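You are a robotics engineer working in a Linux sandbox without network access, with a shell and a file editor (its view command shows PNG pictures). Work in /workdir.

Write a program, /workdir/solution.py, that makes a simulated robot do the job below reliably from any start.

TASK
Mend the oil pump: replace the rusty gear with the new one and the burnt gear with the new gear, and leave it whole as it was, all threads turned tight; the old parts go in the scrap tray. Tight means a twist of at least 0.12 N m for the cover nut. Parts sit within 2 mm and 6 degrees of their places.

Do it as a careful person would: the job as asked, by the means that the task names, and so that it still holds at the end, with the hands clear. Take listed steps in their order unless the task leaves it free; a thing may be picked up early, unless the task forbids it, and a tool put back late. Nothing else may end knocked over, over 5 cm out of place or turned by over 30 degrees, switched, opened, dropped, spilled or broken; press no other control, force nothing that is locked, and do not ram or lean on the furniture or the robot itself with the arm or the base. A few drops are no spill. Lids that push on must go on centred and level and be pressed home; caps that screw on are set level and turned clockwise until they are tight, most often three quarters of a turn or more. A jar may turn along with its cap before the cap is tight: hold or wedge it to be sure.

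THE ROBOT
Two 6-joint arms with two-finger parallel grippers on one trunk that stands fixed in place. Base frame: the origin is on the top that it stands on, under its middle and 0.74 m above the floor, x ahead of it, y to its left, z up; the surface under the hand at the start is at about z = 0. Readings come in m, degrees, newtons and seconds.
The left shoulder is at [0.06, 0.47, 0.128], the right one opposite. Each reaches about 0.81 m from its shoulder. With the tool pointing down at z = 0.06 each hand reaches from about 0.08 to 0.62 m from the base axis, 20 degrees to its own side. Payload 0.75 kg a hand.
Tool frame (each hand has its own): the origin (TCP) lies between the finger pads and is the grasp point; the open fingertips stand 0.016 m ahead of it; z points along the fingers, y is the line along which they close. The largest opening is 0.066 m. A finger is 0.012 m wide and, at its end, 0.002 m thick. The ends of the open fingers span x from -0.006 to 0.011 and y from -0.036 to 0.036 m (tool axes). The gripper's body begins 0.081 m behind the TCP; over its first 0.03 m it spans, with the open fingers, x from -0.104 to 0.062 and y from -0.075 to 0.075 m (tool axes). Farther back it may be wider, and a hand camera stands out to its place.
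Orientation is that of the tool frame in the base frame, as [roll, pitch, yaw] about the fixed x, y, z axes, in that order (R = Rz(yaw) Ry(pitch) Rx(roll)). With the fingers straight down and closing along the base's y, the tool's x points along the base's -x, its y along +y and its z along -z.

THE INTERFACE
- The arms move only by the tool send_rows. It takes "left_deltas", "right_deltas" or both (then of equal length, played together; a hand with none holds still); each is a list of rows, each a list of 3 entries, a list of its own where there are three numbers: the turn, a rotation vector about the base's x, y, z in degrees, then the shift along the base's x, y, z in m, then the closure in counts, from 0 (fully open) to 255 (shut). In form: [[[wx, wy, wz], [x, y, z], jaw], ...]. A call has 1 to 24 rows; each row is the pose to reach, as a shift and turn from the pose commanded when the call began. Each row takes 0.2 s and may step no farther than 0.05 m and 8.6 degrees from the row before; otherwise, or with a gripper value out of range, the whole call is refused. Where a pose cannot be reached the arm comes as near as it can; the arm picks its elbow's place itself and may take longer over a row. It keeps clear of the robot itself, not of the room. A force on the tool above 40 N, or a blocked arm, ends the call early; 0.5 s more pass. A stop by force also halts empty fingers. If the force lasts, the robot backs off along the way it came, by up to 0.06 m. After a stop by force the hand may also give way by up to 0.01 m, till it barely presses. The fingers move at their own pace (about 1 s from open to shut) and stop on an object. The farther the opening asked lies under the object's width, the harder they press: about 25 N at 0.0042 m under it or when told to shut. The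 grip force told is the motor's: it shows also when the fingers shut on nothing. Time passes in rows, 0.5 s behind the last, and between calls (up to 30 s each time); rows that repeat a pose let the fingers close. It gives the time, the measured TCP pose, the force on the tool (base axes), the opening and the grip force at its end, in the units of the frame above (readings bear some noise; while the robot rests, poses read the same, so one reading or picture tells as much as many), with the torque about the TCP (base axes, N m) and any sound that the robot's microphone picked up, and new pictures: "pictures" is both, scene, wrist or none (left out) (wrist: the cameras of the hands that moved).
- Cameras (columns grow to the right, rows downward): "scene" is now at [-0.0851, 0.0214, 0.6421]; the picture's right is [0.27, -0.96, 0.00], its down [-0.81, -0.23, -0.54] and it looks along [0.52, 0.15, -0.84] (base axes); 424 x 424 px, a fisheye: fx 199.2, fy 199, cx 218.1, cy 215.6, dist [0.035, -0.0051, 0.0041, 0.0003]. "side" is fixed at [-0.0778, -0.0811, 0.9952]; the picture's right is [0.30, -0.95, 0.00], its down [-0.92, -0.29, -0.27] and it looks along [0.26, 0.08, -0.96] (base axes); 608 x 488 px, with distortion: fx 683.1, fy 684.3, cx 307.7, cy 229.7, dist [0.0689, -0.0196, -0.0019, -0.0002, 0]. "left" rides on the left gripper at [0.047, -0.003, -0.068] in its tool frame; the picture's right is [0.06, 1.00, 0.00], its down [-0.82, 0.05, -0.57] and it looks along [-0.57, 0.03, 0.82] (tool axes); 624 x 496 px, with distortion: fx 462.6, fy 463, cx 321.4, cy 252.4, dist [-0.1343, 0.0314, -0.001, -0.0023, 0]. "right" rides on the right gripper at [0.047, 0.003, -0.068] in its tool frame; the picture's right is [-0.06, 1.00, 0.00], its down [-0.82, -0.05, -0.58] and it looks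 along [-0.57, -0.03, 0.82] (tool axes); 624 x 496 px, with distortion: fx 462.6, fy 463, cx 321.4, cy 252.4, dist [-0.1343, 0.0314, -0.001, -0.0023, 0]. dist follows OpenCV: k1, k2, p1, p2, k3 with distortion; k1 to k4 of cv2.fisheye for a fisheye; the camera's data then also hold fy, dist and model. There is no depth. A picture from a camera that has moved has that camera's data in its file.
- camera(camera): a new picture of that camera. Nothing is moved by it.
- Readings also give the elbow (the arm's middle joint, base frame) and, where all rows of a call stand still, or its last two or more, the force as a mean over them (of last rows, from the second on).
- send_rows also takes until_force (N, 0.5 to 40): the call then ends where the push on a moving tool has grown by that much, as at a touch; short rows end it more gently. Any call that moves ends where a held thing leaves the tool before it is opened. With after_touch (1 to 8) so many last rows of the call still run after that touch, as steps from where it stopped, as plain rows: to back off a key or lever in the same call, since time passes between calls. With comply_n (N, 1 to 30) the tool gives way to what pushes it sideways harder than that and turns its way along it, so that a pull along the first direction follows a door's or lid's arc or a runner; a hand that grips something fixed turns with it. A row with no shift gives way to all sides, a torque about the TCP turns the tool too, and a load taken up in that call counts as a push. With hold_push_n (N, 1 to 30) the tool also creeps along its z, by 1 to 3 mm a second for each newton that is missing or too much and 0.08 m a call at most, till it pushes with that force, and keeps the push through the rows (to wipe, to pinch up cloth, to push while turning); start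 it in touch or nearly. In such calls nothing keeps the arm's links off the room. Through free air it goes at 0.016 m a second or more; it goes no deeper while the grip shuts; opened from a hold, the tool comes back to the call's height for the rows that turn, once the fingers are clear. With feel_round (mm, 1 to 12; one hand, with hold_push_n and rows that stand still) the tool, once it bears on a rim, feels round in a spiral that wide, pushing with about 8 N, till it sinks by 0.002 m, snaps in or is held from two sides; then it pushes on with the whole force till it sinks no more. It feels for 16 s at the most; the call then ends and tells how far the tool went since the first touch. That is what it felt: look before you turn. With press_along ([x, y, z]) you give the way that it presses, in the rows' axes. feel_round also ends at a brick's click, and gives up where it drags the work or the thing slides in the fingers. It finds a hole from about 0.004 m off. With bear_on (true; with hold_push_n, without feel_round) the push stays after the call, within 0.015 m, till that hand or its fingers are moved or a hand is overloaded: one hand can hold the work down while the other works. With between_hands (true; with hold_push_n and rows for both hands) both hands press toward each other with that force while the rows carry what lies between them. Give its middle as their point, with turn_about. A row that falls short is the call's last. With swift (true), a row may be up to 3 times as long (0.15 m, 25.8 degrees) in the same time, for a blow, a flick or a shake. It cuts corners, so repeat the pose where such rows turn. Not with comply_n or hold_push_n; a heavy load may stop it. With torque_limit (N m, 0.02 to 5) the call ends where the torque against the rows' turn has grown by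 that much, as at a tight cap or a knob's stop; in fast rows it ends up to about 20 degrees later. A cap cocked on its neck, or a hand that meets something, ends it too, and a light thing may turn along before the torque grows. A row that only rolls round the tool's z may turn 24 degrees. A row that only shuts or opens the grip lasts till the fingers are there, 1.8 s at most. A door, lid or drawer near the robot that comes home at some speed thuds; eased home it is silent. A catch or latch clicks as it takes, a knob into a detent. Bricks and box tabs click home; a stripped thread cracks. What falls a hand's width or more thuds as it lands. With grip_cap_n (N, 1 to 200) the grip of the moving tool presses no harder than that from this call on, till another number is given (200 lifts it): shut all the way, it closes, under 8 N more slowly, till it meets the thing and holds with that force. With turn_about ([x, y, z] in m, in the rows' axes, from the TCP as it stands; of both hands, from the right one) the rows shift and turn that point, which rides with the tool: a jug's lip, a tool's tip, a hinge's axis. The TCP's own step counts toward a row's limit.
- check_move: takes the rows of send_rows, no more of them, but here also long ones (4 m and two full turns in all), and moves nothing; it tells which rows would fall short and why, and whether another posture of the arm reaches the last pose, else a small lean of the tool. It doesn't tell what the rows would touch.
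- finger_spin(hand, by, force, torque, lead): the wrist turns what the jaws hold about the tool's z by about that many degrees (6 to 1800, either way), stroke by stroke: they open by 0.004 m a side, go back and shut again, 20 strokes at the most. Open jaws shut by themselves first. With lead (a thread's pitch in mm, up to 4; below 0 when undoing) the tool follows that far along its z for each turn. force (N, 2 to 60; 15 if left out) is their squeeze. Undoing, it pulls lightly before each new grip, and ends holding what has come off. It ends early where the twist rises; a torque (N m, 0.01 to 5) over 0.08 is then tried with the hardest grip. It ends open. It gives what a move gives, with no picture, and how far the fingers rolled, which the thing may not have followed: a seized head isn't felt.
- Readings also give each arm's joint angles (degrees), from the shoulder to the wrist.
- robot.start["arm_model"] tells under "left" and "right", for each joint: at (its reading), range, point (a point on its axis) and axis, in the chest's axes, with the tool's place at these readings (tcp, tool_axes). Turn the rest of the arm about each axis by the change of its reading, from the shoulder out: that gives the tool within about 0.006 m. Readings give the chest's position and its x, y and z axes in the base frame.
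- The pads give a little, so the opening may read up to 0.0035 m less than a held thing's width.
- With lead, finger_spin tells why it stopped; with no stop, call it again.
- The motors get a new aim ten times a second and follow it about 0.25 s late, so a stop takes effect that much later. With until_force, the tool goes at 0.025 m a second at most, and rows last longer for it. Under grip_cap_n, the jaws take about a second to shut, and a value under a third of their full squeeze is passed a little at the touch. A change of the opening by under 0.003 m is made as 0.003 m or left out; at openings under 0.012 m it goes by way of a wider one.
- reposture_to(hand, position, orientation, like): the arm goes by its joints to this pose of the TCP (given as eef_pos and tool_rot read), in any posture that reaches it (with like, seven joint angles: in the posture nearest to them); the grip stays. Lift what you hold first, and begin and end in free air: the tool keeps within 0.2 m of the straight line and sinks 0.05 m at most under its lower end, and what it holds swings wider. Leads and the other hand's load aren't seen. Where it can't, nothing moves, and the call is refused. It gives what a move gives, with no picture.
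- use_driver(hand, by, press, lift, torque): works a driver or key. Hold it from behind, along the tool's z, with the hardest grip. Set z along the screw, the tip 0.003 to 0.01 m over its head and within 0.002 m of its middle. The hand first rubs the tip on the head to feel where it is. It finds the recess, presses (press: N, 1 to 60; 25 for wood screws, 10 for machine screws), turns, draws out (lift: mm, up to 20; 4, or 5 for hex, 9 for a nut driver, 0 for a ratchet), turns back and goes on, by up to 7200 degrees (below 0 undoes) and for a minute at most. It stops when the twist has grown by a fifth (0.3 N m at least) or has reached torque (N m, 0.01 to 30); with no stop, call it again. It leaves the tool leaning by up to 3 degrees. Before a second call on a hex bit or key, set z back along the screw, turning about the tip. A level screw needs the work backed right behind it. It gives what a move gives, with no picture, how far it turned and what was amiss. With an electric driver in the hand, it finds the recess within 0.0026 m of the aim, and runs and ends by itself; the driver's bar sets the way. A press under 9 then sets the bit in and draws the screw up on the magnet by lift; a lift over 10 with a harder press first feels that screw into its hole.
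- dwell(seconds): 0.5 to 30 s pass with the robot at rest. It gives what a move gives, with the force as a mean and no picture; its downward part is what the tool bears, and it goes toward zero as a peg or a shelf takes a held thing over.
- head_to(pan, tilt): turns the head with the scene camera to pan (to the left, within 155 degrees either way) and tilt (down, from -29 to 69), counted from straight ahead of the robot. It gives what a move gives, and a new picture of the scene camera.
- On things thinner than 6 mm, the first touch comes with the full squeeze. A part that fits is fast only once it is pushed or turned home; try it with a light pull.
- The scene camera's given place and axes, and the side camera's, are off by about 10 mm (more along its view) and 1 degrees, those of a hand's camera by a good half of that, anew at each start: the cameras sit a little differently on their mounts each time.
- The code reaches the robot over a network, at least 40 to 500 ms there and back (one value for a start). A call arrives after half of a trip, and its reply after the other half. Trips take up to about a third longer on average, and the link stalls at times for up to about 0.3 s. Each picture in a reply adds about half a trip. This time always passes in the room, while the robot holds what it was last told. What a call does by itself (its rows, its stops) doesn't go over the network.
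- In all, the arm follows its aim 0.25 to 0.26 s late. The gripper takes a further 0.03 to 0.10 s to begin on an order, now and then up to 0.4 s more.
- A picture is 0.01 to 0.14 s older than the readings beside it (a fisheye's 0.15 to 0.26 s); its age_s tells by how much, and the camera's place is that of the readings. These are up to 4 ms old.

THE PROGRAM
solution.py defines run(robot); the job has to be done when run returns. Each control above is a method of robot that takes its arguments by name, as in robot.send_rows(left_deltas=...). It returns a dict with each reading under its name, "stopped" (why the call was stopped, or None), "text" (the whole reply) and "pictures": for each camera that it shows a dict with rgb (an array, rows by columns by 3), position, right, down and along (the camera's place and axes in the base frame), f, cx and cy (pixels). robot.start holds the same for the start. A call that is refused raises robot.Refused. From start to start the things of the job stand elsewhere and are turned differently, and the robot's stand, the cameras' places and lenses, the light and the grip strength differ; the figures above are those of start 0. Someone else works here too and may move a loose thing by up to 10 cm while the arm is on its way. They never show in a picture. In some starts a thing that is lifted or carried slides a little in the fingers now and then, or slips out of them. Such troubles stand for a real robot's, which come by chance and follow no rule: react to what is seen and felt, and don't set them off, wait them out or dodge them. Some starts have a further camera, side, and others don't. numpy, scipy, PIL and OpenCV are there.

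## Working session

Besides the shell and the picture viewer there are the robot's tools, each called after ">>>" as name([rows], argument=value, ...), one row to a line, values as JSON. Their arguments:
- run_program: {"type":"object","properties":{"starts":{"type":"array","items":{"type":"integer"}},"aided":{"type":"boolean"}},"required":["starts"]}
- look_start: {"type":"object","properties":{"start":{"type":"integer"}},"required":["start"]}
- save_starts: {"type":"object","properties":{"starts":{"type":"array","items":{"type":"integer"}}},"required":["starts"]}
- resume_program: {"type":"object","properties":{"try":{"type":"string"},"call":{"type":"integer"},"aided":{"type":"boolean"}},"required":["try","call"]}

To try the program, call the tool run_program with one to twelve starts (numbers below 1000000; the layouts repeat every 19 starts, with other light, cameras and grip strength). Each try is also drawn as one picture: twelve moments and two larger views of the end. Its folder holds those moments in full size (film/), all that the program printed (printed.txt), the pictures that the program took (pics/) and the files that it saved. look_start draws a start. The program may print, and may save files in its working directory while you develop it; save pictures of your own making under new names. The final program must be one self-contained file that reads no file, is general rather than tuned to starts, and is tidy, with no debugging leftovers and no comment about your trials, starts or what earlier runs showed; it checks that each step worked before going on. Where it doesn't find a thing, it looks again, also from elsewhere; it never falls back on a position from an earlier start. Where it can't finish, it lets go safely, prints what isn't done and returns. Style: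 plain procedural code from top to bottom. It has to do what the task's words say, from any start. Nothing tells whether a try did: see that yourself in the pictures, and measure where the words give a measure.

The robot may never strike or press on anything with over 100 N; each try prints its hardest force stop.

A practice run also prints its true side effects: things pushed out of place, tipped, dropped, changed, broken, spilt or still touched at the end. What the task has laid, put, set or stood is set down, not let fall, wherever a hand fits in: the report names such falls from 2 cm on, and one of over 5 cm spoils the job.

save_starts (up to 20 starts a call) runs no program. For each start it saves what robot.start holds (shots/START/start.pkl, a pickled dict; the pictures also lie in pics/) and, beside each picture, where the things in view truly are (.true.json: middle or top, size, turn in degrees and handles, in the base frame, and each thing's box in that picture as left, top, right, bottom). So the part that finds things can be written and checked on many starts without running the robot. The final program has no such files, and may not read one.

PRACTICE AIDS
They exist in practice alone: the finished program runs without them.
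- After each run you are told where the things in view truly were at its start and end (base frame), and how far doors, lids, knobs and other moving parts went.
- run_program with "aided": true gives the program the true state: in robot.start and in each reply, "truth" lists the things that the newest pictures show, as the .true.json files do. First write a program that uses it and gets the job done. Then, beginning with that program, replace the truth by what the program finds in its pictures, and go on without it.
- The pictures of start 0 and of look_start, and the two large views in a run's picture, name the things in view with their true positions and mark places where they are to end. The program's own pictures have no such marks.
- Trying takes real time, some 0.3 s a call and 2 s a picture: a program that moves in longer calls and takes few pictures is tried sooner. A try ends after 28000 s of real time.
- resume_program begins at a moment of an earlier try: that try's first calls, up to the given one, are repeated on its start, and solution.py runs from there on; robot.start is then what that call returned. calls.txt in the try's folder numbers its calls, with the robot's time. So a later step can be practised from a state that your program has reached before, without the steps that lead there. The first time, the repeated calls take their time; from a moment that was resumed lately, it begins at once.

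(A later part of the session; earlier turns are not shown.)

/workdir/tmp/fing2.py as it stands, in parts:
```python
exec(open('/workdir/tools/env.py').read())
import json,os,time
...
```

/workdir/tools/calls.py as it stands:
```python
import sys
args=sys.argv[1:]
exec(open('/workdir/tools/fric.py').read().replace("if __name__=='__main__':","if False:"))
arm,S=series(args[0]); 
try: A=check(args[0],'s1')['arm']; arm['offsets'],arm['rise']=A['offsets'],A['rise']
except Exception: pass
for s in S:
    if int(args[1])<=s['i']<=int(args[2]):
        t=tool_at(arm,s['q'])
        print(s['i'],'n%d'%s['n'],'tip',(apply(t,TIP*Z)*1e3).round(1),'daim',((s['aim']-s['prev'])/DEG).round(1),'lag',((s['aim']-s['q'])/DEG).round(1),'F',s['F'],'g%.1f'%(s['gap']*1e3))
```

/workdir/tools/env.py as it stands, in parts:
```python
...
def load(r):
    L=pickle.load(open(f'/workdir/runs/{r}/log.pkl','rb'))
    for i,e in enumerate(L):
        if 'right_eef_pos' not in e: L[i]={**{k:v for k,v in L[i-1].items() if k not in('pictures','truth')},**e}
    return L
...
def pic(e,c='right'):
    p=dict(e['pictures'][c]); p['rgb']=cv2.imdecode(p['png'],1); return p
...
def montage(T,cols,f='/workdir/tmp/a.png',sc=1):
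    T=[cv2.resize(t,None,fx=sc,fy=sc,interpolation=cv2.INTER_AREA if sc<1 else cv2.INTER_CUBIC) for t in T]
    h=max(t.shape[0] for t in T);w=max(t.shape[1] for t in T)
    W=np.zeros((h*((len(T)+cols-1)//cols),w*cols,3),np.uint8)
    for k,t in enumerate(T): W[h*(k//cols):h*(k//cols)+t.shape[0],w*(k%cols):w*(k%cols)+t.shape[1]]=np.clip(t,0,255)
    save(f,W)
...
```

>>> run_program(starts=[107,109,2051,22,24,15], aided=true)

```text
start 107: the program ran to its end; ended at 1449 s after 1001 calls; force stops 0; side effects: none; picture: runs/038_start107/film.png
truly, at the start (base frame, m): new gear middle [0.226, -0.318, 0.023], turned 83.0 degrees; new gear middle [0.104, -0.035, 0.026], turned -123.0 degrees; pump cover middle [0.236, -0.02, 0.061], turned -90.0 degrees; cover nut middle [0.2, 0.027, 0.063], turned -90.0 degrees; cover nut middle [0.2, -0.067, 0.063], turned -90.0 degrees; cover nut middle [0.272, -0.02, 0.063], turned -90.0 degrees; scrap tray top [0.142, 0.17, 0.004], turned -73.0 degrees; leaflet middle [0.472, 0.101, 0.133], turned -82.0 degrees; gear rack middle [0.295, -0.262, 0.01], turned -106.0 degrees; spanner middle [0.5, -0.42, 0.004], turned -30.0 degrees; scrap tray middle [0.142, 0.17, 0.014], turned -73.0 degrees
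truly, at the end (base frame, m): new gear middle [0.23, -0.002, 0.042], turned 161.0 degrees; new gear middle [0.23, -0.038, 0.042], turned -71.0 degrees; pump cover middle [0.236, -0.019, 0.061], turned -90.0 degrees; cover nut middle [0.2, 0.027, 0.063], turned 28.0 degrees; cover nut middle [0.2, -0.067, 0.063], turned -93.0 degrees; cover nut middle [0.272, -0.02, 0.063], turned 85.0 degrees; rusty gear middle [0.134, 0.214, 0.027], turned -128.0 degrees; burnt gear middle [0.147, 0.145, 0.027], turned -69.0 degrees; scrap tray top [0.142, 0.17, 0.004], turned -73.0 degrees; gear rack middle [0.295, -0.262, 0.01], turned -106.0 degrees; spanner middle [0.5, -0.42, 0.004], turned -30.0 degrees; scrap tray middle [0.142, 0.17, 0.014], turned -73.0 degrees
[998|998] DONE ok

start 109: the program ran to its end; ended at 1790 s after 1241 calls; force stops 5, the hardest at 46 N; side effects: none; picture: runs/038_start109/film.png
truly, at the start (base frame, m): new gear middle [0.108, -0.198, 0.02], turned -102.0 degrees; new gear middle [0.338, -0.268, 0.026], turned -116.0 degrees; pump cover middle [0.236, -0.07, 0.061], turned -90.0 degrees; cover nut middle [0.2, -0.023, 0.063], turned -90.0 degrees; cover nut middle [0.2, -0.117, 0.063], turned -90.0 degrees; cover nut middle [0.272, -0.07, 0.063], turned -90.0 degrees; scrap tray top [0.274, 0.179, 0.004], turned -63.0 degrees; leaflet middle [0.5, -0.056, 0.133], turned -92.0 degrees; scrap tray middle [0.274, 0.179, 0.014], turned -63.0 degrees; gear rack middle [0.168, -0.282, 0.01], turned -99.0 degrees; spanner middle [0.5, -0.47, 0.004], turned -30.0 degrees
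truly, at the end (base frame, m): new gear middle [0.23, -0.052, 0.042], turned 119.0 degrees; new gear middle [0.23, -0.088, 0.042], turned -67.0 degrees; pump cover middle [0.236, -0.07, 0.061], turned -90.0 degrees; cover nut middle [0.2, -0.023, 0.063], turned 24.0 degrees; cover nut middle [0.2, -0.117, 0.063], turned 24.0 degrees; cover nut middle [0.272, -0.07, 0.063], turned 26.0 degrees; rusty gear middle [0.254, 0.218, 0.027], turned -155.0 degrees; burnt gear middle [0.292, 0.158, 0.027], turned -74.0 degrees; scrap tray top [0.274, 0.179, 0.004], turned -63.0 degrees; gear rack middle [0.168, -0.282, 0.01], turned -99.0 degrees; spanner middle [0.5, -0.47, 0.004], turned -30.0 degrees; scrap tray middle [0.274, 0.179, 0.014], turned -63.0 degrees
Trouble: stopped in row 1 (right hand): the force on the tool passed its limit at 46 N (the readings are from after the stop); the commanded pose is now the measured one.
Trouble: stopped in row 1 (right hand): the force on the tool passed its limit at 40 N (the readings are from after the stop); the commanded pose is now the measured one.
Trouble: stopped in row 1 (right hand): the force on the tool passed its limit at 45 N (the readings are from after the stop); the commanded pose is now the measured one.
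Trouble: stopped in row 1 (right hand): the force on the tool passed its limit at 40 N (the readings are from after the stop); the commanded pose is now the measured one.
Trouble: stopped in row 3 (right hand): the force on the tool passed its limit at 40 N (the readings are from after the stop); the commanded pose is now the measured one.
[1237|1237] DONE ok

start 2051: the program ran to its end; ended at 1528 s after 1101 calls; force stops 0; side effects: none; picture: runs/038_start2051/film.png
truly, at the start (base frame, m): new gear middle [0.244, -0.268, 0.026], turned -101.0 degrees; new gear middle [0.406, -0.335, 0.026], turned -35.0 degrees; pump cover middle [0.286, -0.02, 0.061], turned -90.0 degrees; cover nut middle [0.25, 0.027, 0.063], turned -90.0 degrees; cover nut middle [0.25, -0.067, 0.063], turned -90.0 degrees; cover nut middle [0.322, -0.02, 0.063], turned -90.0 degrees; scrap tray top [0.238, 0.205, 0.004], turned -69.0 degrees; gear rack middle [0.345, -0.24, 0.01], turned -90.0 degrees; leaflet middle [0.523, -0.062, 0.133], turned -100.0 degrees; scrap tray middle [0.238, 0.205, 0.014], turned -69.0 degrees; spanner middle [0.55, -0.42, 0.004], turned -30.0 degrees
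truly, at the end (base frame, m): new gear middle [0.28, -0.038, 0.042], turned -107.0 degrees; new gear middle [0.28, -0.002, 0.042], turned -163.0 degrees; pump cover middle [0.286, -0.02, 0.061], turned -90.0 degrees; cover nut middle [0.25, 0.027, 0.063], turned 25.0 degrees; cover nut middle [0.25, -0.067, 0.063], turned 24.0 degrees; cover nut middle [0.322, -0.02, 0.063], turned 29.0 degrees; rusty gear middle [0.236, 0.254, 0.027], turned -150.0 degrees; burnt gear middle [0.251, 0.182, 0.027], turned -71.0 degrees; scrap tray top [0.238, 0.205, 0.004], turned -69.0 degrees; gear rack middle [0.345, -0.24, 0.01], turned -90.0 degrees; scrap tray middle [0.238, 0.205, 0.014], turned -69.0 degrees; spanner middle [0.55, -0.42, 0.004], turned -30.0 degrees
Trouble: the nut 1 has moved.
[1098|1098] DONE ok

start 22: the program ran to its end; ended at 1523 s after 1004 calls; force stops 0; side effects: none; picture: runs/038_start22/film.png
truly, at the start (base frame, m): new gear middle [0.177, -0.242, 0.026], turned -94.0 degrees; new gear middle [0.212, -0.419, 0.026], turned 168.0 degrees; pump cover middle [0.186, -0.07, 0.061], turned -90.0 degrees; cover nut middle [0.15, -0.023, 0.063], turned -90.0 degrees; cover nut middle [0.15, -0.117, 0.063], turned -90.0 degrees; cover nut middle [0.222, -0.07, 0.063], turned -90.0 degrees; scrap tray top [0.213, 0.152, 0.004], turned -84.0 degrees; gear rack middle [0.245, -0.29, 0.01], turned -90.0 degrees; spanner middle [0.45, -0.47, 0.004], turned -30.0 degrees; leaflet middle [0.447, 0.055, 0.133], turned -97.0 degrees; scrap tray middle [0.213, 0.152, 0.014], turned -84.0 degrees
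truly, at the end (base frame, m): new gear middle [0.18, -0.088, 0.042], turned -72.0 degrees; new gear middle [0.18, -0.052, 0.042], turned -90.0 degrees; pump cover middle [0.187, -0.069, 0.061], turned -90.0 degrees; cover nut middle [0.15, -0.023, 0.063], turned 89.0 degrees; cover nut middle [0.15, -0.117, 0.063], turned -157.0 degrees; cover nut middle [0.222, -0.07, 0.063], turned -35.0 degrees; rusty gear middle [0.219, 0.201, 0.027], turned -132.0 degrees; burnt gear middle [0.216, 0.127, 0.027], turned -38.0 degrees; scrap tray top [0.213, 0.153, 0.004], turned -84.0 degrees; gear rack middle [0.245, -0.29, 0.01], turned -90.0 degrees; spanner middle [0.45, -0.47, 0.004], turned -30.0 degrees; scrap tray middle [0.213, 0.153, 0.014], turned -84.0 degrees
Trouble: stopped in row 1 (right hand): the held thing left the tool; the commanded pose is now the measured one.
[1000|1000] DONE ok

start 24: the program ran to its end; ended at 1314 s after 950 calls; force stops 0; side effects: none; picture: runs/038_start24/film.png
truly, at the start (base frame, m): new gear middle [0.149, -0.127, 0.026], turned 156.0 degrees; new gear middle [0.472, -0.271, 0.026], turned 108.0 degrees; pump cover middle [0.236, -0.07, 0.061], turned -90.0 degrees; cover nut middle [0.2, -0.023, 0.063], turned -90.0 degrees; cover nut middle [0.2, -0.117, 0.063], turned -90.0 degrees; cover nut middle [0.272, -0.07, 0.063], turned -90.0 degrees; scrap tray top [0.176, 0.165, 0.004], turned -115.0 degrees; leaflet middle [0.472, -0.002, 0.133], turned -84.0 degrees; gear rack middle [0.295, -0.29, 0.01], turned -90.0 degrees; scrap tray middle [0.176, 0.165, 0.014], turned -115.0 degrees; spanner middle [0.5, -0.47, 0.004], turned -30.0 degrees
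truly, at the end (base frame, m): new gear middle [0.23, -0.088, 0.042], turned -178.0 degrees; new gear middle [0.23, -0.052, 0.042], turned -91.0 degrees; pump cover middle [0.237, -0.069, 0.061], turned -90.0 degrees; cover nut middle [0.2, -0.023, 0.063], turned 27.0 degrees; cover nut middle [0.2, -0.117, 0.063], turned 21.0 degrees; cover nut middle [0.272, -0.07, 0.063], turned 26.0 degrees; rusty gear middle [0.195, 0.208, 0.027], turned -167.0 degrees; burnt gear middle [0.158, 0.144, 0.027], turned -62.0 degrees; scrap tray top [0.176, 0.165, 0.004], turned -115.0 degrees; gear rack middle [0.295, -0.29, 0.01], turned -90.0 degrees; spanner middle [0.5, -0.47, 0.004], turned -30.0 degrees; scrap tray middle [0.176, 0.165, 0.014], turned -115.0 degrees
[946|946] DONE ok

start 15: the program ran to its end; ended at 2208 s after 1581 calls; force stops 0; side effects: none; picture: runs/038_start15/film.png
truly, at the start (base frame, m): new gear middle [0.084, -0.224, 0.026], turned 117.0 degrees; new gear middle [0.231, -0.153, 0.026], turned 126.0 degrees; pump cover middle [0.136, -0.07, 0.061], turned -90.0 degrees; cover nut middle [0.1, -0.023, 0.063], turned -90.0 degrees; cover nut middle [0.1, -0.117, 0.063], turned -90.0 degrees; cover nut middle [0.172, -0.07, 0.063], turned -90.0 degrees; scrap tray top [0.072, 0.192, 0.004], turned -64.0 degrees; gear rack middle [0.195, -0.29, 0.01], turned -90.0 degrees; spanner middle [0.4, -0.47, 0.004], turned -30.0 degrees; leaflet middle [0.401, -0.03, 0.133], turned -94.0 degrees
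truly, at the end (base frame, m): new gear middle [0.13, -0.052, 0.042], turned 155.0 degrees; new gear middle [0.277, -0.169, 0.02], turned -133.0 degrees; pump cover middle [-0.061, -0.259, 0.013], turned -80.0 degrees; cover nut middle [0.018, -0.158, 0.007], turned -31.0 degrees; cover nut middle [0.136, -0.185, 0.007], turned -51.0 degrees; cover nut middle [0.018, -0.207, 0.007], turned 69.0 degrees; rusty gear middle [0.064, 0.234, 0.027], turned -123.0 degrees; burnt gear middle [0.086, 0.171, 0.027], turned -21.0 degrees; scrap tray top [0.072, 0.192, 0.004], turned -64.0 degrees; spanner middle [0.4, -0.47, 0.004], turned -30.0 degrees; gear rack middle [0.195, -0.29, 0.01], turned -90.0 degrees; scrap tray middle [0.072, 0.192, 0.014], turned -64.0 degrees
Trouble: the fingers shut to 23.0 mm instead of on the new gear 2.
Trouble: the new gear 2 is not to be found.
Trouble: the new gear 2 is not to be found.
Trouble: the new gear 2 is not to be found.
Trouble: the new gear 2 is not to be found.
Trouble: the new gear 2 is not to be found.
Trouble: the new gear 2 is not to be found.
Trouble: the new gear 2 is not to be found.
[1578|1578] DONE FAILED at fit the new gear 2
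```

```bash
cd /workdir
tools/sum.sh 038 | cut -c1-1500; cat tools/tr.sh
```

```text
== 038_start107
misfit0.684; F19; F18; F19; tray-1/e58/l39; 449 standing 0.375 112; 449 standing 0.363 107; 449 lying [174. 37.5 16.88] -0.000 0.768 [(3808, 39), (3585, 128), (3378, ; 456 lying [173. 38.25 18. ] -0.000 0.790 [(8232, 39), (7756, 128), (7254, ; ins0; tray-1/e83/l39; ins0; ins-0; stud[ 0.1 0.1 -0.0]; T17+5; stud[ 0.1 -0.2 -0.0]; T17+5; stud[-0.1 0.1 0.5]; T17+10
== 038_start109
misfit0.686; F19; F19; F19; tray-1/e50/l39; 470 standing 0.262 81 ; 470 standing 0.277 84 ; 470 lying [167. 90. 16.88] -0.000 0.877 [(4726, 90), (4158, 90), (3909, 12; 476 lying [167. 90. 18.] -0.000 0.880 [(9305, 90), (8095, 90), (7334, 128); 499 TEXT halted 0] stops so far: 1, the hardest at 46 N stopped in row 1 (; 499 TROUBLE stopped in row 1 (right hand): the force on the tool passed it; 505 TEXT halted 0] stops so far: 2, the hardest at 46 N stopped in row 1 (; 505 TROUBLE stopped in row 1 (right hand): the force on the tool passed it; 512 TEXT halted 0] stops so far: 3, the hardest at 46 N stopped in row 1 (; 512 TROUBLE stopped in row 1 (right hand): the force on the tool passed it; 519 TEXT halted 0] stops so far: 4, the hardest at 46 N stopped in row 1 (; 519 TROUBLE stopped in row 1 (right hand): the force on the tool passed it; 532 set down new gear 1 [ 267. -267. 0.] tilt 0.000 lean -40.883 height 15.527; ins-1; tray-1/e64/l39; 672 standing 0.129 39 ; 672 standing 0.163 48 ; 672 lying [167. 116. 4.5] -0.000 0.087 [(204, 128), (203, 90), (199, 39)]; 685 standing 0.044 14 ; 685 standing 0.048 15 ; 685 lying [158. 49.5 15.75] -0.000 0.111 [(658, 39), (642, 128), (642, 128; 725 search new gear 2 [[ 282.33 -242. 0. ] [ 523.4 -490.2 0. ]]; ins-1; ins-0; stud[ 0.2 -0.0 0.1]; T17+10; 1009 TEXT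 halted 0] stops so far: 5, the hardest at 46 N stopped in row 3 (; 1009 TROUBLE stopped in row 3 (right hand): the force on the tool passed it; stud[ 0.3 -0.1 0.2]; T17+10; stud[ 0
== 038_start15
misfit1.058; F19; F19; F19; tray-1/e52/l39; 448 standing 0.336 97 ; 448 standing 0.331 94 ; 448 lying [339. 90. 29.25] -0.000 0.503 [(2561, 90), (2532, 39), (2421, 12; 454 standing 0.069 22 ; 454 standing 0.062 19 ; 454 lying [97. 90. -4.5] -0.000 0.039 [(201, 90), (42, 90), (42, 128)]; ins-5; tray-0/e76/l39; 580 standing 0.310 90 ; 580 standing 0.317 91 ; 580 lying [-20. 89.25 31.5 ] -0.000 0.515 [(2637, 90), (2568, 39), (2552, ; 586 standing 0.051 16 ; 586 standing 0.069 22 ; 586 lying [217. 131. 34.88] -0.000 0.007 [(37, 128), (36, 90), (35, 39)]; 632 search new gear 2 [[ 279.67 -166. 0. ] [ 445.67 -489. 0. ]]; 638 standing 0.327 96 ; 638 standing 0.332 98 ; 638 lying [-20. 93.75 -2.25] -0.000 0.546 [(2850, 90), (2746, 128), (2745,; 646 standing 0.166 50 ; 646 standing 0.162 48 ; 646 lying [160. 99. 19.12] -0.000 0.095 [(381, 90), (309, 39), (207, 128)]; 686 search new gear 2 [[ 280.17 -166.67 0. ] [ 447.43 -490.71 0. ]]; 692 standing 0.322 95 ; 692 standing 0.316 92 ; 692 lying [-18. 91.5 0. ] -0.000 0.555 [(2899, 90), (2795, 39), (2788, 128; 700 lying [ 8. 131. 20.25] -0.000 0.608 [(6600, 128), (6485, 39), (6430, 1; 718 TROUBLE the fingers shut to 23.0 mm instead of on the new gear 2 None; 739 standing 0.293 86 ; 739 standing 0.295 87 ; 739 lying [25. 45. 9.] -0.000 0.502 [(2759, 39), (2718, 128), (2676, 39)]; 779 search new gear 2 [[ 278.5 -170.5 0. ] [ 443.73 -488.18 0. ]]; 785 standing 0.337 98 ; 785 standing 0.334 98 ; 785 lying [330. 95.25 24.75] -0.000 0.491 [(2511
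== 038_start2051
misfit0.696; F19; F19; F18; tray-1/e54/l48; ins0; tray0/e63/l39; ins-0; ins-0; 710 TROUBLE the nut 1 has moved None; 758 search nut 1 [[ 91.31 -62.5 6. ] [ 438.17 -150.99 44. ] [ 426.76 -219.; stud[-0.1 0.3 0.2]; T17+10; stud[-0.5 0.6 -0.2]; T17+10; stud[-0.6 0.2 -0.3]; T17+5
== 038_start22
misfit0.890; F19; F19; F19; 351 TEXT halted 28] chest axes: [[1.0, 0.0, 0.0], [0.0, 1.0, 0.0], [0.0, 0; 351 TROUBLE stopped in row 1 (right hand): the held thing left the tool; t; 361 seated 0.744 215 [; tray-1/e58/l39; 455 seated 0.686 210 [; ins0; tray-1/e84/l39; ins1; ins0; 697 seated 0.739 212 [; stud[0.2 0.1 0.6]; T17+5; stud[0.3 0.0 0.1]; T17+10; stud[0.1 0.3 0.2]; T17+10
== 038_start24
misfit0.589; F19; F19; F19; tray-1/e58/l39; ins-0; tray-1/e84/l39; ins-0; ins-1; stud[-0.3 0.1 -0.6]; T17+5; stud[-0.5 0.6 -0.8]; T17+15; stud[-0.5 0.3 -0.6]; T17+10
#!/bin/bash
# tr.sh run from to [grep -v pattern]
awk -F'[][|]' -v a=${2:-0} -v b=${3:-99999} '$2>=a && $2<=b' /workdir/runs/$1/trace.txt | grep -v "${4:-lower\|CHECKP\|resettle\|TEXT}" | sed 's/|[0-9]*\]/]/; s/np.float[0-9]*//g' | cut -c1-190
```

```bash
cd /workdir && tools/tr.sh 038_start15 440 800 | head -60; cat > tmp/v.py <<'EOF'
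import sys
args=sys.argv[1:]
exec(open('/workdir/tools/env.py').read())
L=load(args[0]); a,b,cols,sc=int(args[1]),int(args[2]),int(args[3]),float(args[4])
T=[]
for i in range(a,min(b+1,len(L))):
    if 'right' in L[i]['pictures']:
        im=cv2.resize(pic(L[i])['rgb'],None,fx=sc,fy=sc,interpolation=cv2.INTER_AREA); cv2.putText(im,str(i),(4,16),0,0.55,(255,255,0),2); T.append(im)
montage(T,cols)
EOF
cp tmp/v.py tools/v.py; python tools/v.py 038_start15 570 745 6 0.33
```

```text
[448] standing 0.336 97 0.260 0.008
[448] standing 0.331 94 -0.676 2.537
[448] lying [339. 90. 29.25] -0.000 0.503 [(2561, 90), (2532, 39), (2421, 128)]
[454] standing 0.069 22 0.111 0.008
[454] standing 0.062 19 2.959 0.500
[454] lying [97. 90. -4.5] -0.000 0.039 [(201, 90), (42, 90), (42, 128)]
[460] standing 1.000 294 0.437 0.053
[460] AUDIT located new gear 1 at [ 88.79 -224.3 26.44] err [-0.2 0.3 -0.4] tilt 0/0
[464] hover new gear 1 1.000 152 [ 0.6 -0.19 -0.2 -0.01 -0.04 0.02]
[471] gripped new gear 1 tip [ 89.89 -221.43 36.74] yaw 84.9 tilt 0.1 gap 11.2 25.200 F [-1.2, -3.2, 0.0] Mz -0.020 None
[473] hold new gear 1 0.938 76 [-0.12 0.27 0.73 -0.31 0.18 0.06] 11.200
[473] AUDIT held new gear 1 at [ 90.45 -224.7 54.21] err [-0.9 0.7 -0.2] tilt 1/0
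[473] held well? [0.32 0.02 0.23] 0.363
[477] hold new gear 1 0.829 68 [ 0. -0.02 -0.11 0.07 -0.11 -0.01] 11.200
[477] AUDIT held new gear 1 at [129.95 -49.76 83.39] err [-0.4 0. -0.4] tilt 0/0
[477] held well? [0.41 0.06 0.12] 0.239
[496] pinpoint 10 [ 0.34 -0.25 0.54]
[508] inserted new gear 1 -4.725
[517] seated 0.990 294 [-0.34 -0.41 -0.05 -0.03 -0.15 -0.06]
[517] === STEP 8 put the burnt gear in the scrap tray t 750.900
[530] gripped burnt gear tip [134.82 -85.23 53.09] yaw 75.3 tilt 0.1 gap 11.2 24.900 F [0.5, 3.1, 1.0] Mz 0.020 None
[545] tray check 578 543 0 1044
[556] into tray -0.274 76.486 39.000
[562] in tray burnt gear 1044.000
[562] === STEP 9 fit the new gear 2 t 798.500
[568] seated 1.000 288 [-0.16 -0.36 -0.13 -0.08 -0.19 -0.36]
[568] mesh 7.078
[580] standing 0.310 90 -0.331 0.008
[580] standing 0.317 91 -0.319 1.523
[580] lying [-20. 89.25 31.5 ] -0.000 0.515 [(2637, 90), (2568, 39), (2552, 90)]
[586] standing 0.051 16 0.118 0.005
[586] standing 0.069 22 0.224 6.689
[586] lying [217. 131. 34.88] -0.000 0.007 [(37, 128), (36, 90), (35, 39)]
[594] LAG [-0.27 0.92 -1.19 -0.25 0.05 -0.36] [-4.3, -0.4, -2.8]
[603] LAG [ 0.05 -1.24 1.2 -0.1 0.3 -0.25] [3.2, 0.2, 2.3]
[624] LAG [ 0.41 -0.87 1.65 -0.07 -0.83 0.6 ] [1.9, 6.3, 1.6]
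[632] bench: rack [ 201. -288.] [76.5 31.5] lumps [[ 279.67 -166. 0. ] [ 445.67 -489. 0. ]]
[632] search new gear 2 [[ 279.67 -166. 0. ] [ 445.67 -489. 0. ]]
[638] standing 0.327 96 -0.089 0.012
[638] standing 0.332 98 -0.378 0.313
[638] lying [-20. 93.75 -2.25] -0.000 0.546 [(2850, 90), (2746, 128), (2745, 39)]
[646] standing 0.166 50 -0.287 0.011
[646] standing 0.162 48 -0.290 2.332
[646] lying [160. 99. 19.12] -0.000 0.095 [(381, 90), (309, 39), (207, 128)]
[686] bench: rack [ 201. -288.] [76.5 31.5] lumps [[ 280.17 -166.67 0. ] [ 447.43 -490.71 0. ]]
[686] search new gear 2 [[ 280.17 -166.67 0. ] [ 447.43 -490.71 0. ]]
[692] standing 0.322 95 -0.058 0.018
[692] standing 0.316 92 -0.374 1.784
[692] lying [-18. 91.5 0. ] -0.000 0.555 [(2899, 90), (2795, 39), (2788, 128)]
[700] lying [ 8. 131. 20.25] -0.000 0.608 [(6600, 128), (6485, 39), (6430, 128)]
[700] AUDIT located new gear 2 at [ 285.31 -166.28 21.26] err [-5.1 0.5 -1.3] tilt 131/130
[706] hover outline new gear 2 0.581
[718] gripped new gear 2 tip [ 265.29 -169.76 30.38] yaw -171.9 tilt 0.2 gap 23.0 24.800 F [0.0, 0.8, -0.3] Mz 0.030 None
[718] TROUBLE the fingers shut to 23.0 mm instead of on the new gear 2 None
[732] seated 1.000 287 [-0.35 -0.21 -0.18 -0.1 -0.09 35.68]
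[732] mesh -0.035
[739] standing 0.293 86 0.212 0.019
[739] standing 0.295 87 -0.410 2.104
[739] lying [25. 45. 9.] -0.000 0.502 [(2759, 39), (2718, 128), (2676, 39)]
[779] bench: rack [ 201. -288.] [76.5 31.5] lumps [[ 278.5 -170.5 0. ] [ 443.73 -488.18 0. ]]
```

View /workdir/tmp/a.png

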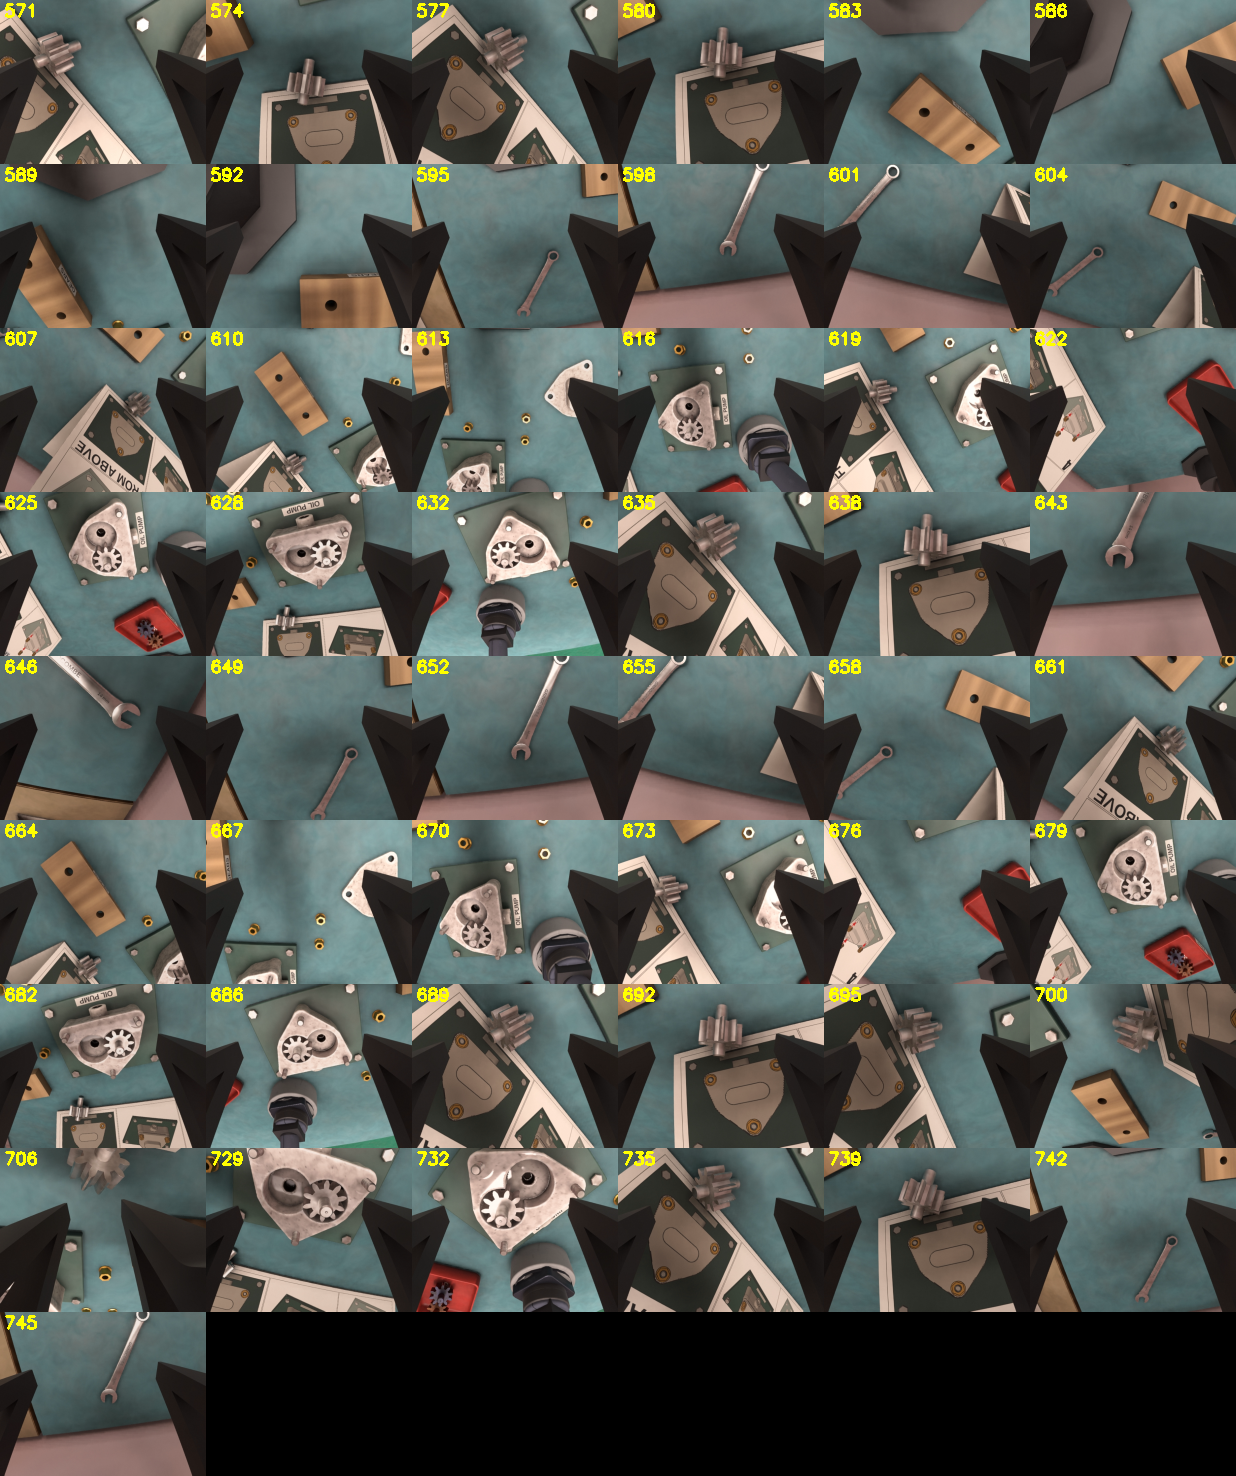

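```bash
cd /workdir && tools/tr.sh 038_start109 476 545 "CHECKP\|resettle\|TEXT" | head -40;  python tools/calls.py 038_start109 494 508; tools/tr.sh 038_start109 1000 1022 "CHECKP\|resettle\|TEXT" | head; python tools/calls.py 038_start109 1004 1012
```

```text
[476] lying [167. 90. 18.] -0.000 0.880 [(9305, 90), (8095, 90), (7334, 128)]
[476] AUDIT located new gear 1 at [ 117.11 -199.2 20.36] err [ 0.1 0.4 -0.4] tilt 90/90
[481] hover outline new gear 1 0.248
[491] gripped new gear 1 tip [ 105.32 -196.65 20.2 ] yaw -13.0 tilt 50.2 gap 10.9 33.200 F [0.4, -2.8, 0.4] Mz 0.040 None
[497] hold new gear 1 0.982 56 [-0.17 0.19 -0.45 -0.05 -1.05 -0.27] 10.900
[497] AUDIT held new gear 1 at [ 264.1 -267.41 58.43] err [-0.5 0.3 -0.4] tilt 2/2
[498] LAG [ 0.08 2.07 0.59 0.61 -1.36 0.47] [-7.3, -6.5, 32.4]
[499] TROUBLE stopped in row 1 (right hand): the force on the tool passed its limit at 46 N (the readings are from after the stop); the commanded pose is now the measured one stopped in row 
[504] LAG [ 0.26 2.17 0.74 0.27 -1.25 0.08] [-3.3, -1.7, 22.8]
[505] TROUBLE stopped in row 1 (right hand): the force on the tool passed its limit at 40 N (the readings are from after the stop); the commanded pose is now the measured one stopped in row 
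[510] LAG [ 0.21 1.95 1.09 0.44 -1.16 0.36] [-5.2, -3.0, 23.9]
[511] LAG [ 0.01 1.88 0.94 1.2 -1.14 -0.16] [-5.7, -3.9, 36.9]
[512] TROUBLE stopped in row 1 (right hand): the force on the tool passed its limit at 45 N (the readings are from after the stop); the commanded pose is now the measured one stopped in row 
[515] LAG [ 0.39 -0.87 -0.49 -0.17 1.35 -0.3 ] [1.3, 1.6, 4.5]
[517] LAG [ 0.2 2.06 0.76 0.64 -0.97 -0.27] [-3.7, -2.2, 22.2]
[518] LAG [ 0.08 2.03 0.68 1.33 -0.86 -0.66] [-4.5, -6.8, 34.1]
[519] TROUBLE stopped in row 1 (right hand): the force on the tool passed its limit at 40 N (the readings are from after the stop); the commanded pose is now the measured one stopped in row 
[522] LAG [ 0.09 -0.93 -0.58 -1.05 1.18 0.66] [-0.7, -2.0, -4.4]
[528] LAG [ 0.9 0.94 0.53 0.53 -0.4 -0.36] [-2.1, 0.4, 17.3]
[529] LAG [ 1.06 0.88 -0.11 0.7 -0.04 -0.21] [-2.0, -5.1, 17.9]
[530] LAG [ 0.95 0.82 0.02 0.74 -0.12 -0.58] [1.3, -5.5, 15.8]
[531] lower 12.854 [ -3.63 2.14 -15.62] [2.1, -7.4, 18.1]
[532] set down new gear 1 [ 267. -267. 0.] tilt 0.000 lean -40.883 height 15.527
[533] LAG [-0.95 -1.13 -0.82 -0.77 0.81 0.94] [0.2, -0.2, -5.5]
[535] LAG [-0.28 -0.48 0.44 -0.92 -0.03 1.26] [2.1, 5.9, -3.4]
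[537] lower 9.013 [-0.05 -1.57 -8.95] [0.2, 1.1, 0.6]
[538] lower 6.013 [ 0.55 -1.28 -5.65] [0.2, 1.4, 0.3]
[539] lower 3.013 [ 1.01 -1.25 -3.19] [0.4, 0.7, 1.4]
[540] lower 0.013 [ 1.35 -0.23 -0.94] [0.2, 0.8, 1.1]
[541] lower -2.987 [ 0.82 -0.51 3.33] [-1.0, -1.1, 2.5]
[542] lower -5.987 [ 0.27 -0.94 3.09] [-3.3, -0.3, 13.1]
[543] set down new gear 1 [ 267. -303. 0.] tilt 0.000 lean -40.883 height -3.144
494 n3 tip [ 106.4 -196.   119.2] daim [-0.  -8.8 -4.7  0.8 10.3 -8.7] lag [ 0.5 -1.8 -0.1  0.   0.3  0.6] F [-0.6 -0.7 -6. ] g10.9
495 n24 tip [ 237.5 -253.3   78.1] daim [ -32.3   -2.1    8.4    0.6  -16.  -152.3] lag [-0.1 -0.7  0.4 -0.5  0.1 -0. ] F [0.3 0.9 0. ] g10.9
496 n5 tip [ 264.1 -267.8   70.4] daim [ -7.2   1.2  -0.5  -0.1  -3.2 -32.3] lag [-0.2 -0.3 -0.  -0.4 -0.4 -0. ] F [-1.9 -1.9 -0.8] g10.9
497 n1 tip [ 264.2 -267.6   70.3] daim [ 0. -0.  0.  0.  0.  0.] lag [-0.2 -0.4  0.  -0.4 -0.4  0.1] F [-0.9 -2.4  1.6] g10.9
498 n1 tip [ 270.5 -265.7   62.3] daim [ 0.5  4.6  0.5 -1.7 -1.6  3. ] lag [ 0.1  1.6  0.5  0.4 -1.4  0.7] F [-7.3 -6.5 32.4] g11.2
499 n1 tip [ 270.5 -265.6   62.3] daim [ 0.2 -1.4 -0.5 -0.8  1.6 -0.1] lag [0. 0. 0. 0. 0. 0.] F [0.2 0.  1.5] g10.9
500 n1 tip [ 270.5 -265.8   62.1] daim [-0.   0.6  0.1  0.3 -1.   0.5] lag [ 0.   0.6  0.1  0.2 -1.   0.4] F [-4.6 -3.9 13.1] g10.9
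502 n1 tip [ 267.3 -266.5   61.9] daim [-0.4 -1.4 -0.8  2.1  1.1 -2.5] lag [ 0.1 -0.4 -0.3  0.4  0.1 -0.4] F [-0.6 -2.  -0.1] g10.9
504 n1 tip [ 270.3 -265.7   62.2] daim [ 0.3  1.6  0.9 -1.4 -1.7  1.8] lag [ 0.3  1.2  0.3  0.3 -1.2  0.1] F [-3.3 -1.7 22.8] g10.9
505 n1 tip [ 270.3 -265.2   62.2] daim [ 0.1 -1.1 -0.1 -0.9  1.2  0. ] lag [0. 0. 0. 0. 0. 0.] F [-0.4 -1.1  0.6] g10.9
506 n1 tip [ 270.3 -265.2   62.2] daim [ 0.1  0.3 -0.2  0.  -0.8 -0. ] lag [ 0.1  0.3 -0.1 -0.  -0.9  0.2] F [-3.5 -4.1  5.6] g10.9
508 n1 tip [ 267.2 -265.7   62.5] daim [-0.3 -1.1 -0.9  2.   1.5 -2.3] lag [ 0.1 -0.8 -0.3  0.2 -0.  -0.1] F [ 0.6 -0.3 -4.3] g10.9
[1001] hold nut 2 0.903 56 [-0.25 0. 0.46 0.09 -0.66 0.28] 12.900
[1001] AUDIT held nut 2 at [ 258.72 -202.28 36.52] err [-0.5 0.2 -0.5] tilt 0/0
[1001] held well? [-0.77 0.02 -0.51] 0.903
[1001] strokes nut 2 0 120 0.194
[1005] hold nut 2 0.710 44 [-0.14 -0.05 0.26 -0.02 0.03 0.39] 12.900
[1005] AUDIT held nut 2 at [ 209.26 -118.77 92.4 ] err [-0.3 0.1 -0.4] tilt 1/1
[1005] held well? [-0.92 -0.04 -0.25] 0.873
[1009] TROUBLE stopped in row 3 (right hand): the force on the tool passed its limit at 40 N (the readings are from after the stop); the commanded pose is now the measured one stopped in row
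[1018] hold nut 2 0.984 61 [ 1.21 0.09 0.75 -0.35 1.36 0.18] 12.900
[1018] AUDIT held nut 2 at [ 129.85 -155.27 35.16] err [-0.3 0.3 -0.2] tilt 1/1
1004 n14 tip [ 210.5 -120.2   90.8] daim [ 13.6   7.3 -13.9  -0.3   7.3 -86.6] lag [ 0.4 -0.6 -0.3 -0.2 -0.4 -0.1] F [-0.4 -4.4 -0.7] g12.9
1005 n1 tip [ 209.7 -119.6   91.2] daim [-0. -0.  0. -0. -0. -0.] lag [ 0.2 -0.6 -0.2 -0.  -0.4 -0.2] F [-0.7 -4.3 -0.2] g12.9
1006 n1 tip [ 211.  -116.7   82.7] daim [-0.2 -1.2  2.7 -0.  -4.  -0.1] lag [ 0.  -1.9  0.8 -0.1 -1.  -0.1] F [ 3.   7.1 -1.2] g12.9
1007 n1 tip [ 210.5 -117.9   82. ] daim [-0.1 -0.1  0.3  0.1 -0.2  0.2] lag [-0.1 -1.7  0.7  0.  -0.9  0.2] F [ 1.8  6.8 -0.5] g12.9
1008 n1 tip [ 210.4 -119.8   73.6] daim [-0.   1.9  0.9 -0.1 -1.3 -0. ] lag [ 0.  -0.1  0.2 -0.1 -0.4  0.3] F [0.3 0.5 2.3] g12.9
1009 n3 tip [ 210.2 -119.    70.4] daim [ 0.   0.3  0.2  0.1 -0.3 -0. ] lag [0. 0. 0. 0. 0. 0.] F [ 0.2 -0.7 -0.4] g13.2
1010 n1 tip [ 210.3 -118.8   69.9] daim [ 0.1 -0.9  0.3 -0.  -0.3  0.1] lag [ 0.1 -0.9  0.2 -0.1 -0.1  0. ] F [3.  4.9 0.1] g13.2
1011 n1 tip [ 209.9 -118.7   75.8] daim [-0.  -1.  -0.5  0.   0.7  0.1] lag [ 0.1 -1.  -0.3 -0.   0.3  0.1] F [ 1.9  2.9 -2.5] g12.9
1012 n1 tip [ 209.  -120.3   78.9] daim [-0.1  1.  -0.7  0.   1.  -0. ] lag [-0.1  0.3 -0.6 -0.   0.3  0.1] F [-0.9 -4.9 -3. ] g12.9
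```

```bash
cd /workdir && python tools/calls.py 038_start22 344 353; python - <<'EOF'
exec(open('/workdir/tools/env.py').read())
L=load('038_start109'); last=None
for i,e in enumerate(L[:730]):
    g=[(np.round(np.array(t['centre'])*1e3).tolist(),t['tilt']) for t in e.get('truth') or [] if t['name']=='new gear' and 'centre' in t and t['centre'][0]>0.24 and t['centre'][2]<0.03]
    if g and g!=last: print(i,g); last=g
print([t for t in L[476]['truth'] if t['name']=='new gear'][0])
EOF
python tools/v.py 038_start109 476 545 4 0.5
```

```text
344 n1 tip [169.6 -65.7  58.3] daim [-0.  -0.  -0.2 -0.1 -0.1  0.2] lag [-0.  -1.  -0.7  0.   0.1  0.1] F [-1.  -0.5 -1.8] g39.9
345 n1 tip [169.5 -65.8  58.5] daim [-0.  -0.  -0.1  0.   0.  -0.1] lag [-0.  -1.  -0.8  0.   0.   0. ] F [-0.4 -0.8 -2.8] g39.9
346 n1 tip [170.  -65.4  59.2] daim [ 0.  -0.  -0.1  0.   0.   0. ] lag [ 0.  -1.  -0.7 -0.  -0.1  0.1] F [ 0.1  0.7 -0.7] g39.9
347 n4 tip [169.8 -65.3  59.4] daim [-0.1  0.   0.3  0.   0.2 -0.1] lag [ 0.  -1.  -0.5 -0.1  0.1  0.1] F [0.8 2.9 0.3] g21.7
348 n1 tip [169.  -66.   60.5] daim [-0.  -1.  -0.6  0.1  0.8 -0.1] lag [-0.1 -1.9 -0.8 -0.   0.4  0. ] F [ 1.1  3.2 -5.7] g21.7
349 n1 tip [169.  -66.   65.8] daim [-0.1 -0.4 -0.4  0.   0.7  0. ] lag [-0.2 -1.8 -0.9 -0.1  0.3  0. ] F [ 0.   3.5 -7.6] g21.7
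350 n1 tip [169.3 -67.2  72.5] daim [-0.1 -0.3 -0.4  0.1  0.7  0. ] lag [-0.2 -1.3 -1.1  0.   0.2  0.1] F [ 0.1  0.1 -3.6] g22.4
351 n1 tip [170.6 -65.4  78.1] daim [ 0.   1.1  0.3  0.   0.5 -0. ] lag [0. 0. 0. 0. 0. 0.] F [-1.  -2.2 -0.8] g0.0
352 n1 tip [171.2 -63.9  80.9] daim [-0.  -1.1 -0.6  0.   0.1  0. ] lag [-0.  -1.1 -0.   0.1 -0.4  0.1] F [-0.1  0.3 -3.8] g0.0
353 n4 tip [171.6 -62.5  85.1] daim [ 0.   0.  -0.6 -0.1  0.5 -0.1] lag [-0.  -0.7 -0.4  0.   0.  -0.1] F [ 0.7  4.6 -2.2] g24.8
0 [([338.0, -268.0, 26.0], 0)]
460 [([262.0, -247.0, 23.0], 39)]
496 [([272.0, -255.0, 23.0], 38)]
498 [([278.0, -251.0, 23.0], 39)]
502 [([276.0, -251.0, 24.0], 34)]
503 [([276.0, -251.0, 24.0], 33)]
504 [([278.0, -250.0, 23.0], 39)]
508 [([278.0, -251.0, 23.0], 38)]
509 [([278.0, -251.0, 23.0], 39)]
510 [([280.0, -249.0, 23.0], 39)]
511 [([281.0, -249.0, 23.0], 39)]
515 [([278.0, -251.0, 24.0], 34)]
516 [([277.0, -251.0, 24.0], 32)]
517 [([280.0, -249.0, 23.0], 39)]
519 [([280.0, -249.0, 23.0], 38)]
522 [([273.0, -251.0, 26.0], 25)]
523 [([272.0, -251.0, 26.0], 23)]
524 [([273.0, -242.0, 26.0], 7)]
527 [([273.0, -243.0, 26.0], 7)]
528 [([275.0, -244.0, 26.0], 12)]
530 [([275.0, -244.0, 26.0], 11)]
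531 [([274.0, -243.0, 26.0], 10)]
532 [([274.0, -243.0, 26.0], 9)]
533 [([269.0, -238.0, 26.0], 6)]
534 [([271.0, -242.0, 26.0], 6)]
535 [([270.0, -237.0, 26.0], 6)]
536 [([273.0, -238.0, 26.0], 5)]
537 [([271.0, -238.0, 26.0], 3)]
538 [([272.0, -240.0, 26.0], 2)]
541 [([255.0, -298.0, 26.0], 9), ([271.0, -240.0, 26.0], 1)]
542 [([256.0, -298.0, 26.0], 9), ([272.0, -239.0, 26.0], 1)]
543 [([256.0, -298.0, 26.0], 9), ([272.0, -239.0, 26.0], 0)]
544 [([252.0, -296.0, 26.0], 1), ([272.0, -239.0, 26.0], 0)]
545 [([252.0, -295.0, 26.0], 0), ([272.0, -239.0, 26.0], 0)]
564 [([252.0, -296.0, 26.0], 0), ([272.0, -239.0, 26.0], 0)]
565 [([272.0, -239.0, 26.0], 0)]
{'name': 'new gear', 'centre': [0.108, -0.198, 0.02], 'size': [0.042, 0.041, 0.052], 'yaw': -102.0, 'tilt': 90, 'foot_top_z': [0.0, 0.041]}
```

View /workdir/tmp/a.png

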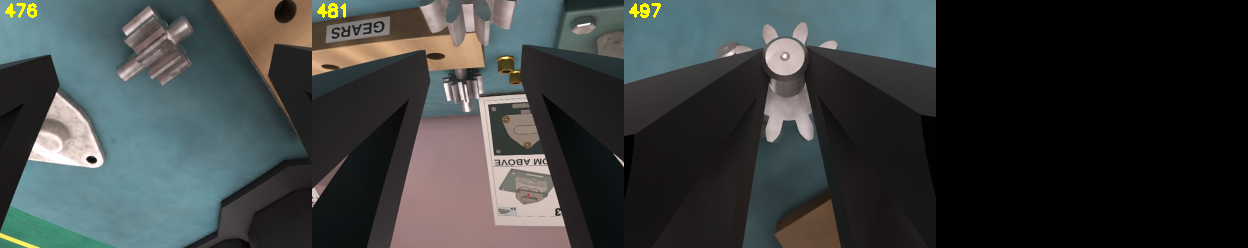

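```bash
cd /workdir
grep -l "lying \[" runs/0[23]*/trace.txt | while read f; do echo $f $(grep "AUDIT located.*gear" $f | grep -v "tilt 0/0" | sed 's/^\[[0-9]*|\([0-9]*\)\].*tilt \(.*\)/\1:\2/' | tr '\n' ' '); done; grep -n "def screen" -A 14 src/52_map.py; sed -n '/^def lying_pose/,$p' src/57_parts.py; sed -n '/^def inspect/,/^def twins_of/p' src/60_handle.py
```

```text
runs/020_start0/trace.txt 407:127/128 447:87/87
runs/020_start12/trace.txt 391:37/39 458:86/87 502:89/90
runs/024_start0/trace.txt 502:127/128 547:91/87
runs/027_start0/trace.txt 491:127/128 531:87/87
runs/028_start10/trace.txt 604:3/0
runs/028_start13/trace.txt 586:88/87 626:38/39
runs/029_start50/trace.txt 435:37/39
runs/029_start52/trace.txt 557:91/90 582:90/90 607:91/90
runs/029_start53/trace.txt
runs/029_start56/trace.txt 653:38/39
runs/030_start38/trace.txt 528:127/128 571:89/90
runs/038_start107/trace.txt 456:38/39
runs/038_start109/trace.txt 476:90/90
runs/038_start15/trace.txt 700:131/130
33:def screen(arm, view, names):
34-    """A mask of the fingers, their load and the named solids."""
35-    rows, columns = view["hidden"].shape
36-    ways = rays(view, np.mgrid[2:columns:4, 2:rows:4].reshape(2, -1).T - 0.5)
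37-    hit = np.zeros(len(ways), bool)
38-    for planes in (arm["room"][name]["planes"] for name in names if name in arm["room"]):
39-        slopes = ways @ planes[:, :3].T + 1e-12
40-        meets = (3 * MM - planes @ view["pose"][:, 3]) / slopes
41-        hit |= np.where(slopes < 0, meets, 0).max(1) < np.where(slopes > 0, meets, np.inf).min(1)
42-    mask = cv2.resize(hit.reshape(-1, len(range(2, rows, 4))).T.astype(np.uint8), (columns, rows)) | view["hidden"]
43-    for ball in arm["load"]:
44-        cover_up(view, mask, apply(view["tool"], ball[:3] + ball[3] * np.r_[np.eye(3), -np.eye(3)]))
45-    return mask
46-
47-
def lying_pose(arm, views, kind, place):
    """The pose of a part that has fallen over near a place, from its outlines; None if nothing there has its shape."""
    clues = [evidence(arm, view, kind, place) for view in views]
    step, level = kind["size"] / 12, place[2] - kind["middle"]
    rise = 2 * MM * (level > 1 * MM)

    def score(values):
        return match(clues, kind, resting(kind, *values))[0]

    tries = []
    for tilt in np.radians((8, 22, *kind["rests"]) if rise else kind["rests"]):
        starts = sorted((np.r_[place[:2], level, azimuth * DEG, tilt, spin * kind["period"]]
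                         for azimuth in range(0, 360, 20) for spin in (0, 0.5)), key=score)
        first = starts[-1]
        other = next(values for values in starts[::-1] if abs(wrap(values[3] - first[3])) > 70 * DEG)
        tries += [climb(score, values, np.array([step, step, rise, 10 * DEG, 0, kind["period"] / 4]), 2) for values in (first, other)]
    tries.sort(key=lambda entry: -entry[0])
    values = climb(score, tries[0][1], np.array([step / 2, step / 2, rise / 2, 4 * DEG, 3 * DEG, kind["period"] / 8]), 3)[1]
    total, area = match(clues, kind, resting(kind, *values))
    trace("lying", values[3:] / DEG, values[2] * 1e3, total / area, [(int(t[0]), int(t[1][4] / DEG)) for t in tries[:3]])
    return resting(kind, *values) if total > 0.55 * area else None


def inspect(arm, kind, place):
    """The pose of a part of this kind that stands or lies with its middle near a place; None if there is none."""
    if place[2] < kind["middle"] + 5 * MM:
        place = np.r_[place[:2], kind["middle"]]
    for _ in range(2):
        views, aimed = look_round(arm, place, kind["size"], (0, -70, 70, -35, 35, 130, -130)), place
        if not (kind["stuff"] == "steel" and raised(kind, place)):
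            place = centred(arm, views, kind, place)
        if place is None or not views:
            return None
        if np.linalg.norm(place - aimed) < 15 * MM:
            break
    frame = standing_pose(views, kind, place)
    if frame is not None:
        return frame
    frame = lying_pose(arm, views, kind, place)
    if frame is None:
        return None
    across = np.degrees(np.arctan2(frame[1, 2], frame[0, 2]) - np.arctan2(*(place - SHOULDER)[1::-1]))
    views += look_round(arm, place, kind["size"], [across + angle for angle in (90, -90, 55, -125, 125, -55)])
    return lying_pose(arm, views, kind, place)


def twins_of(job, part):
```

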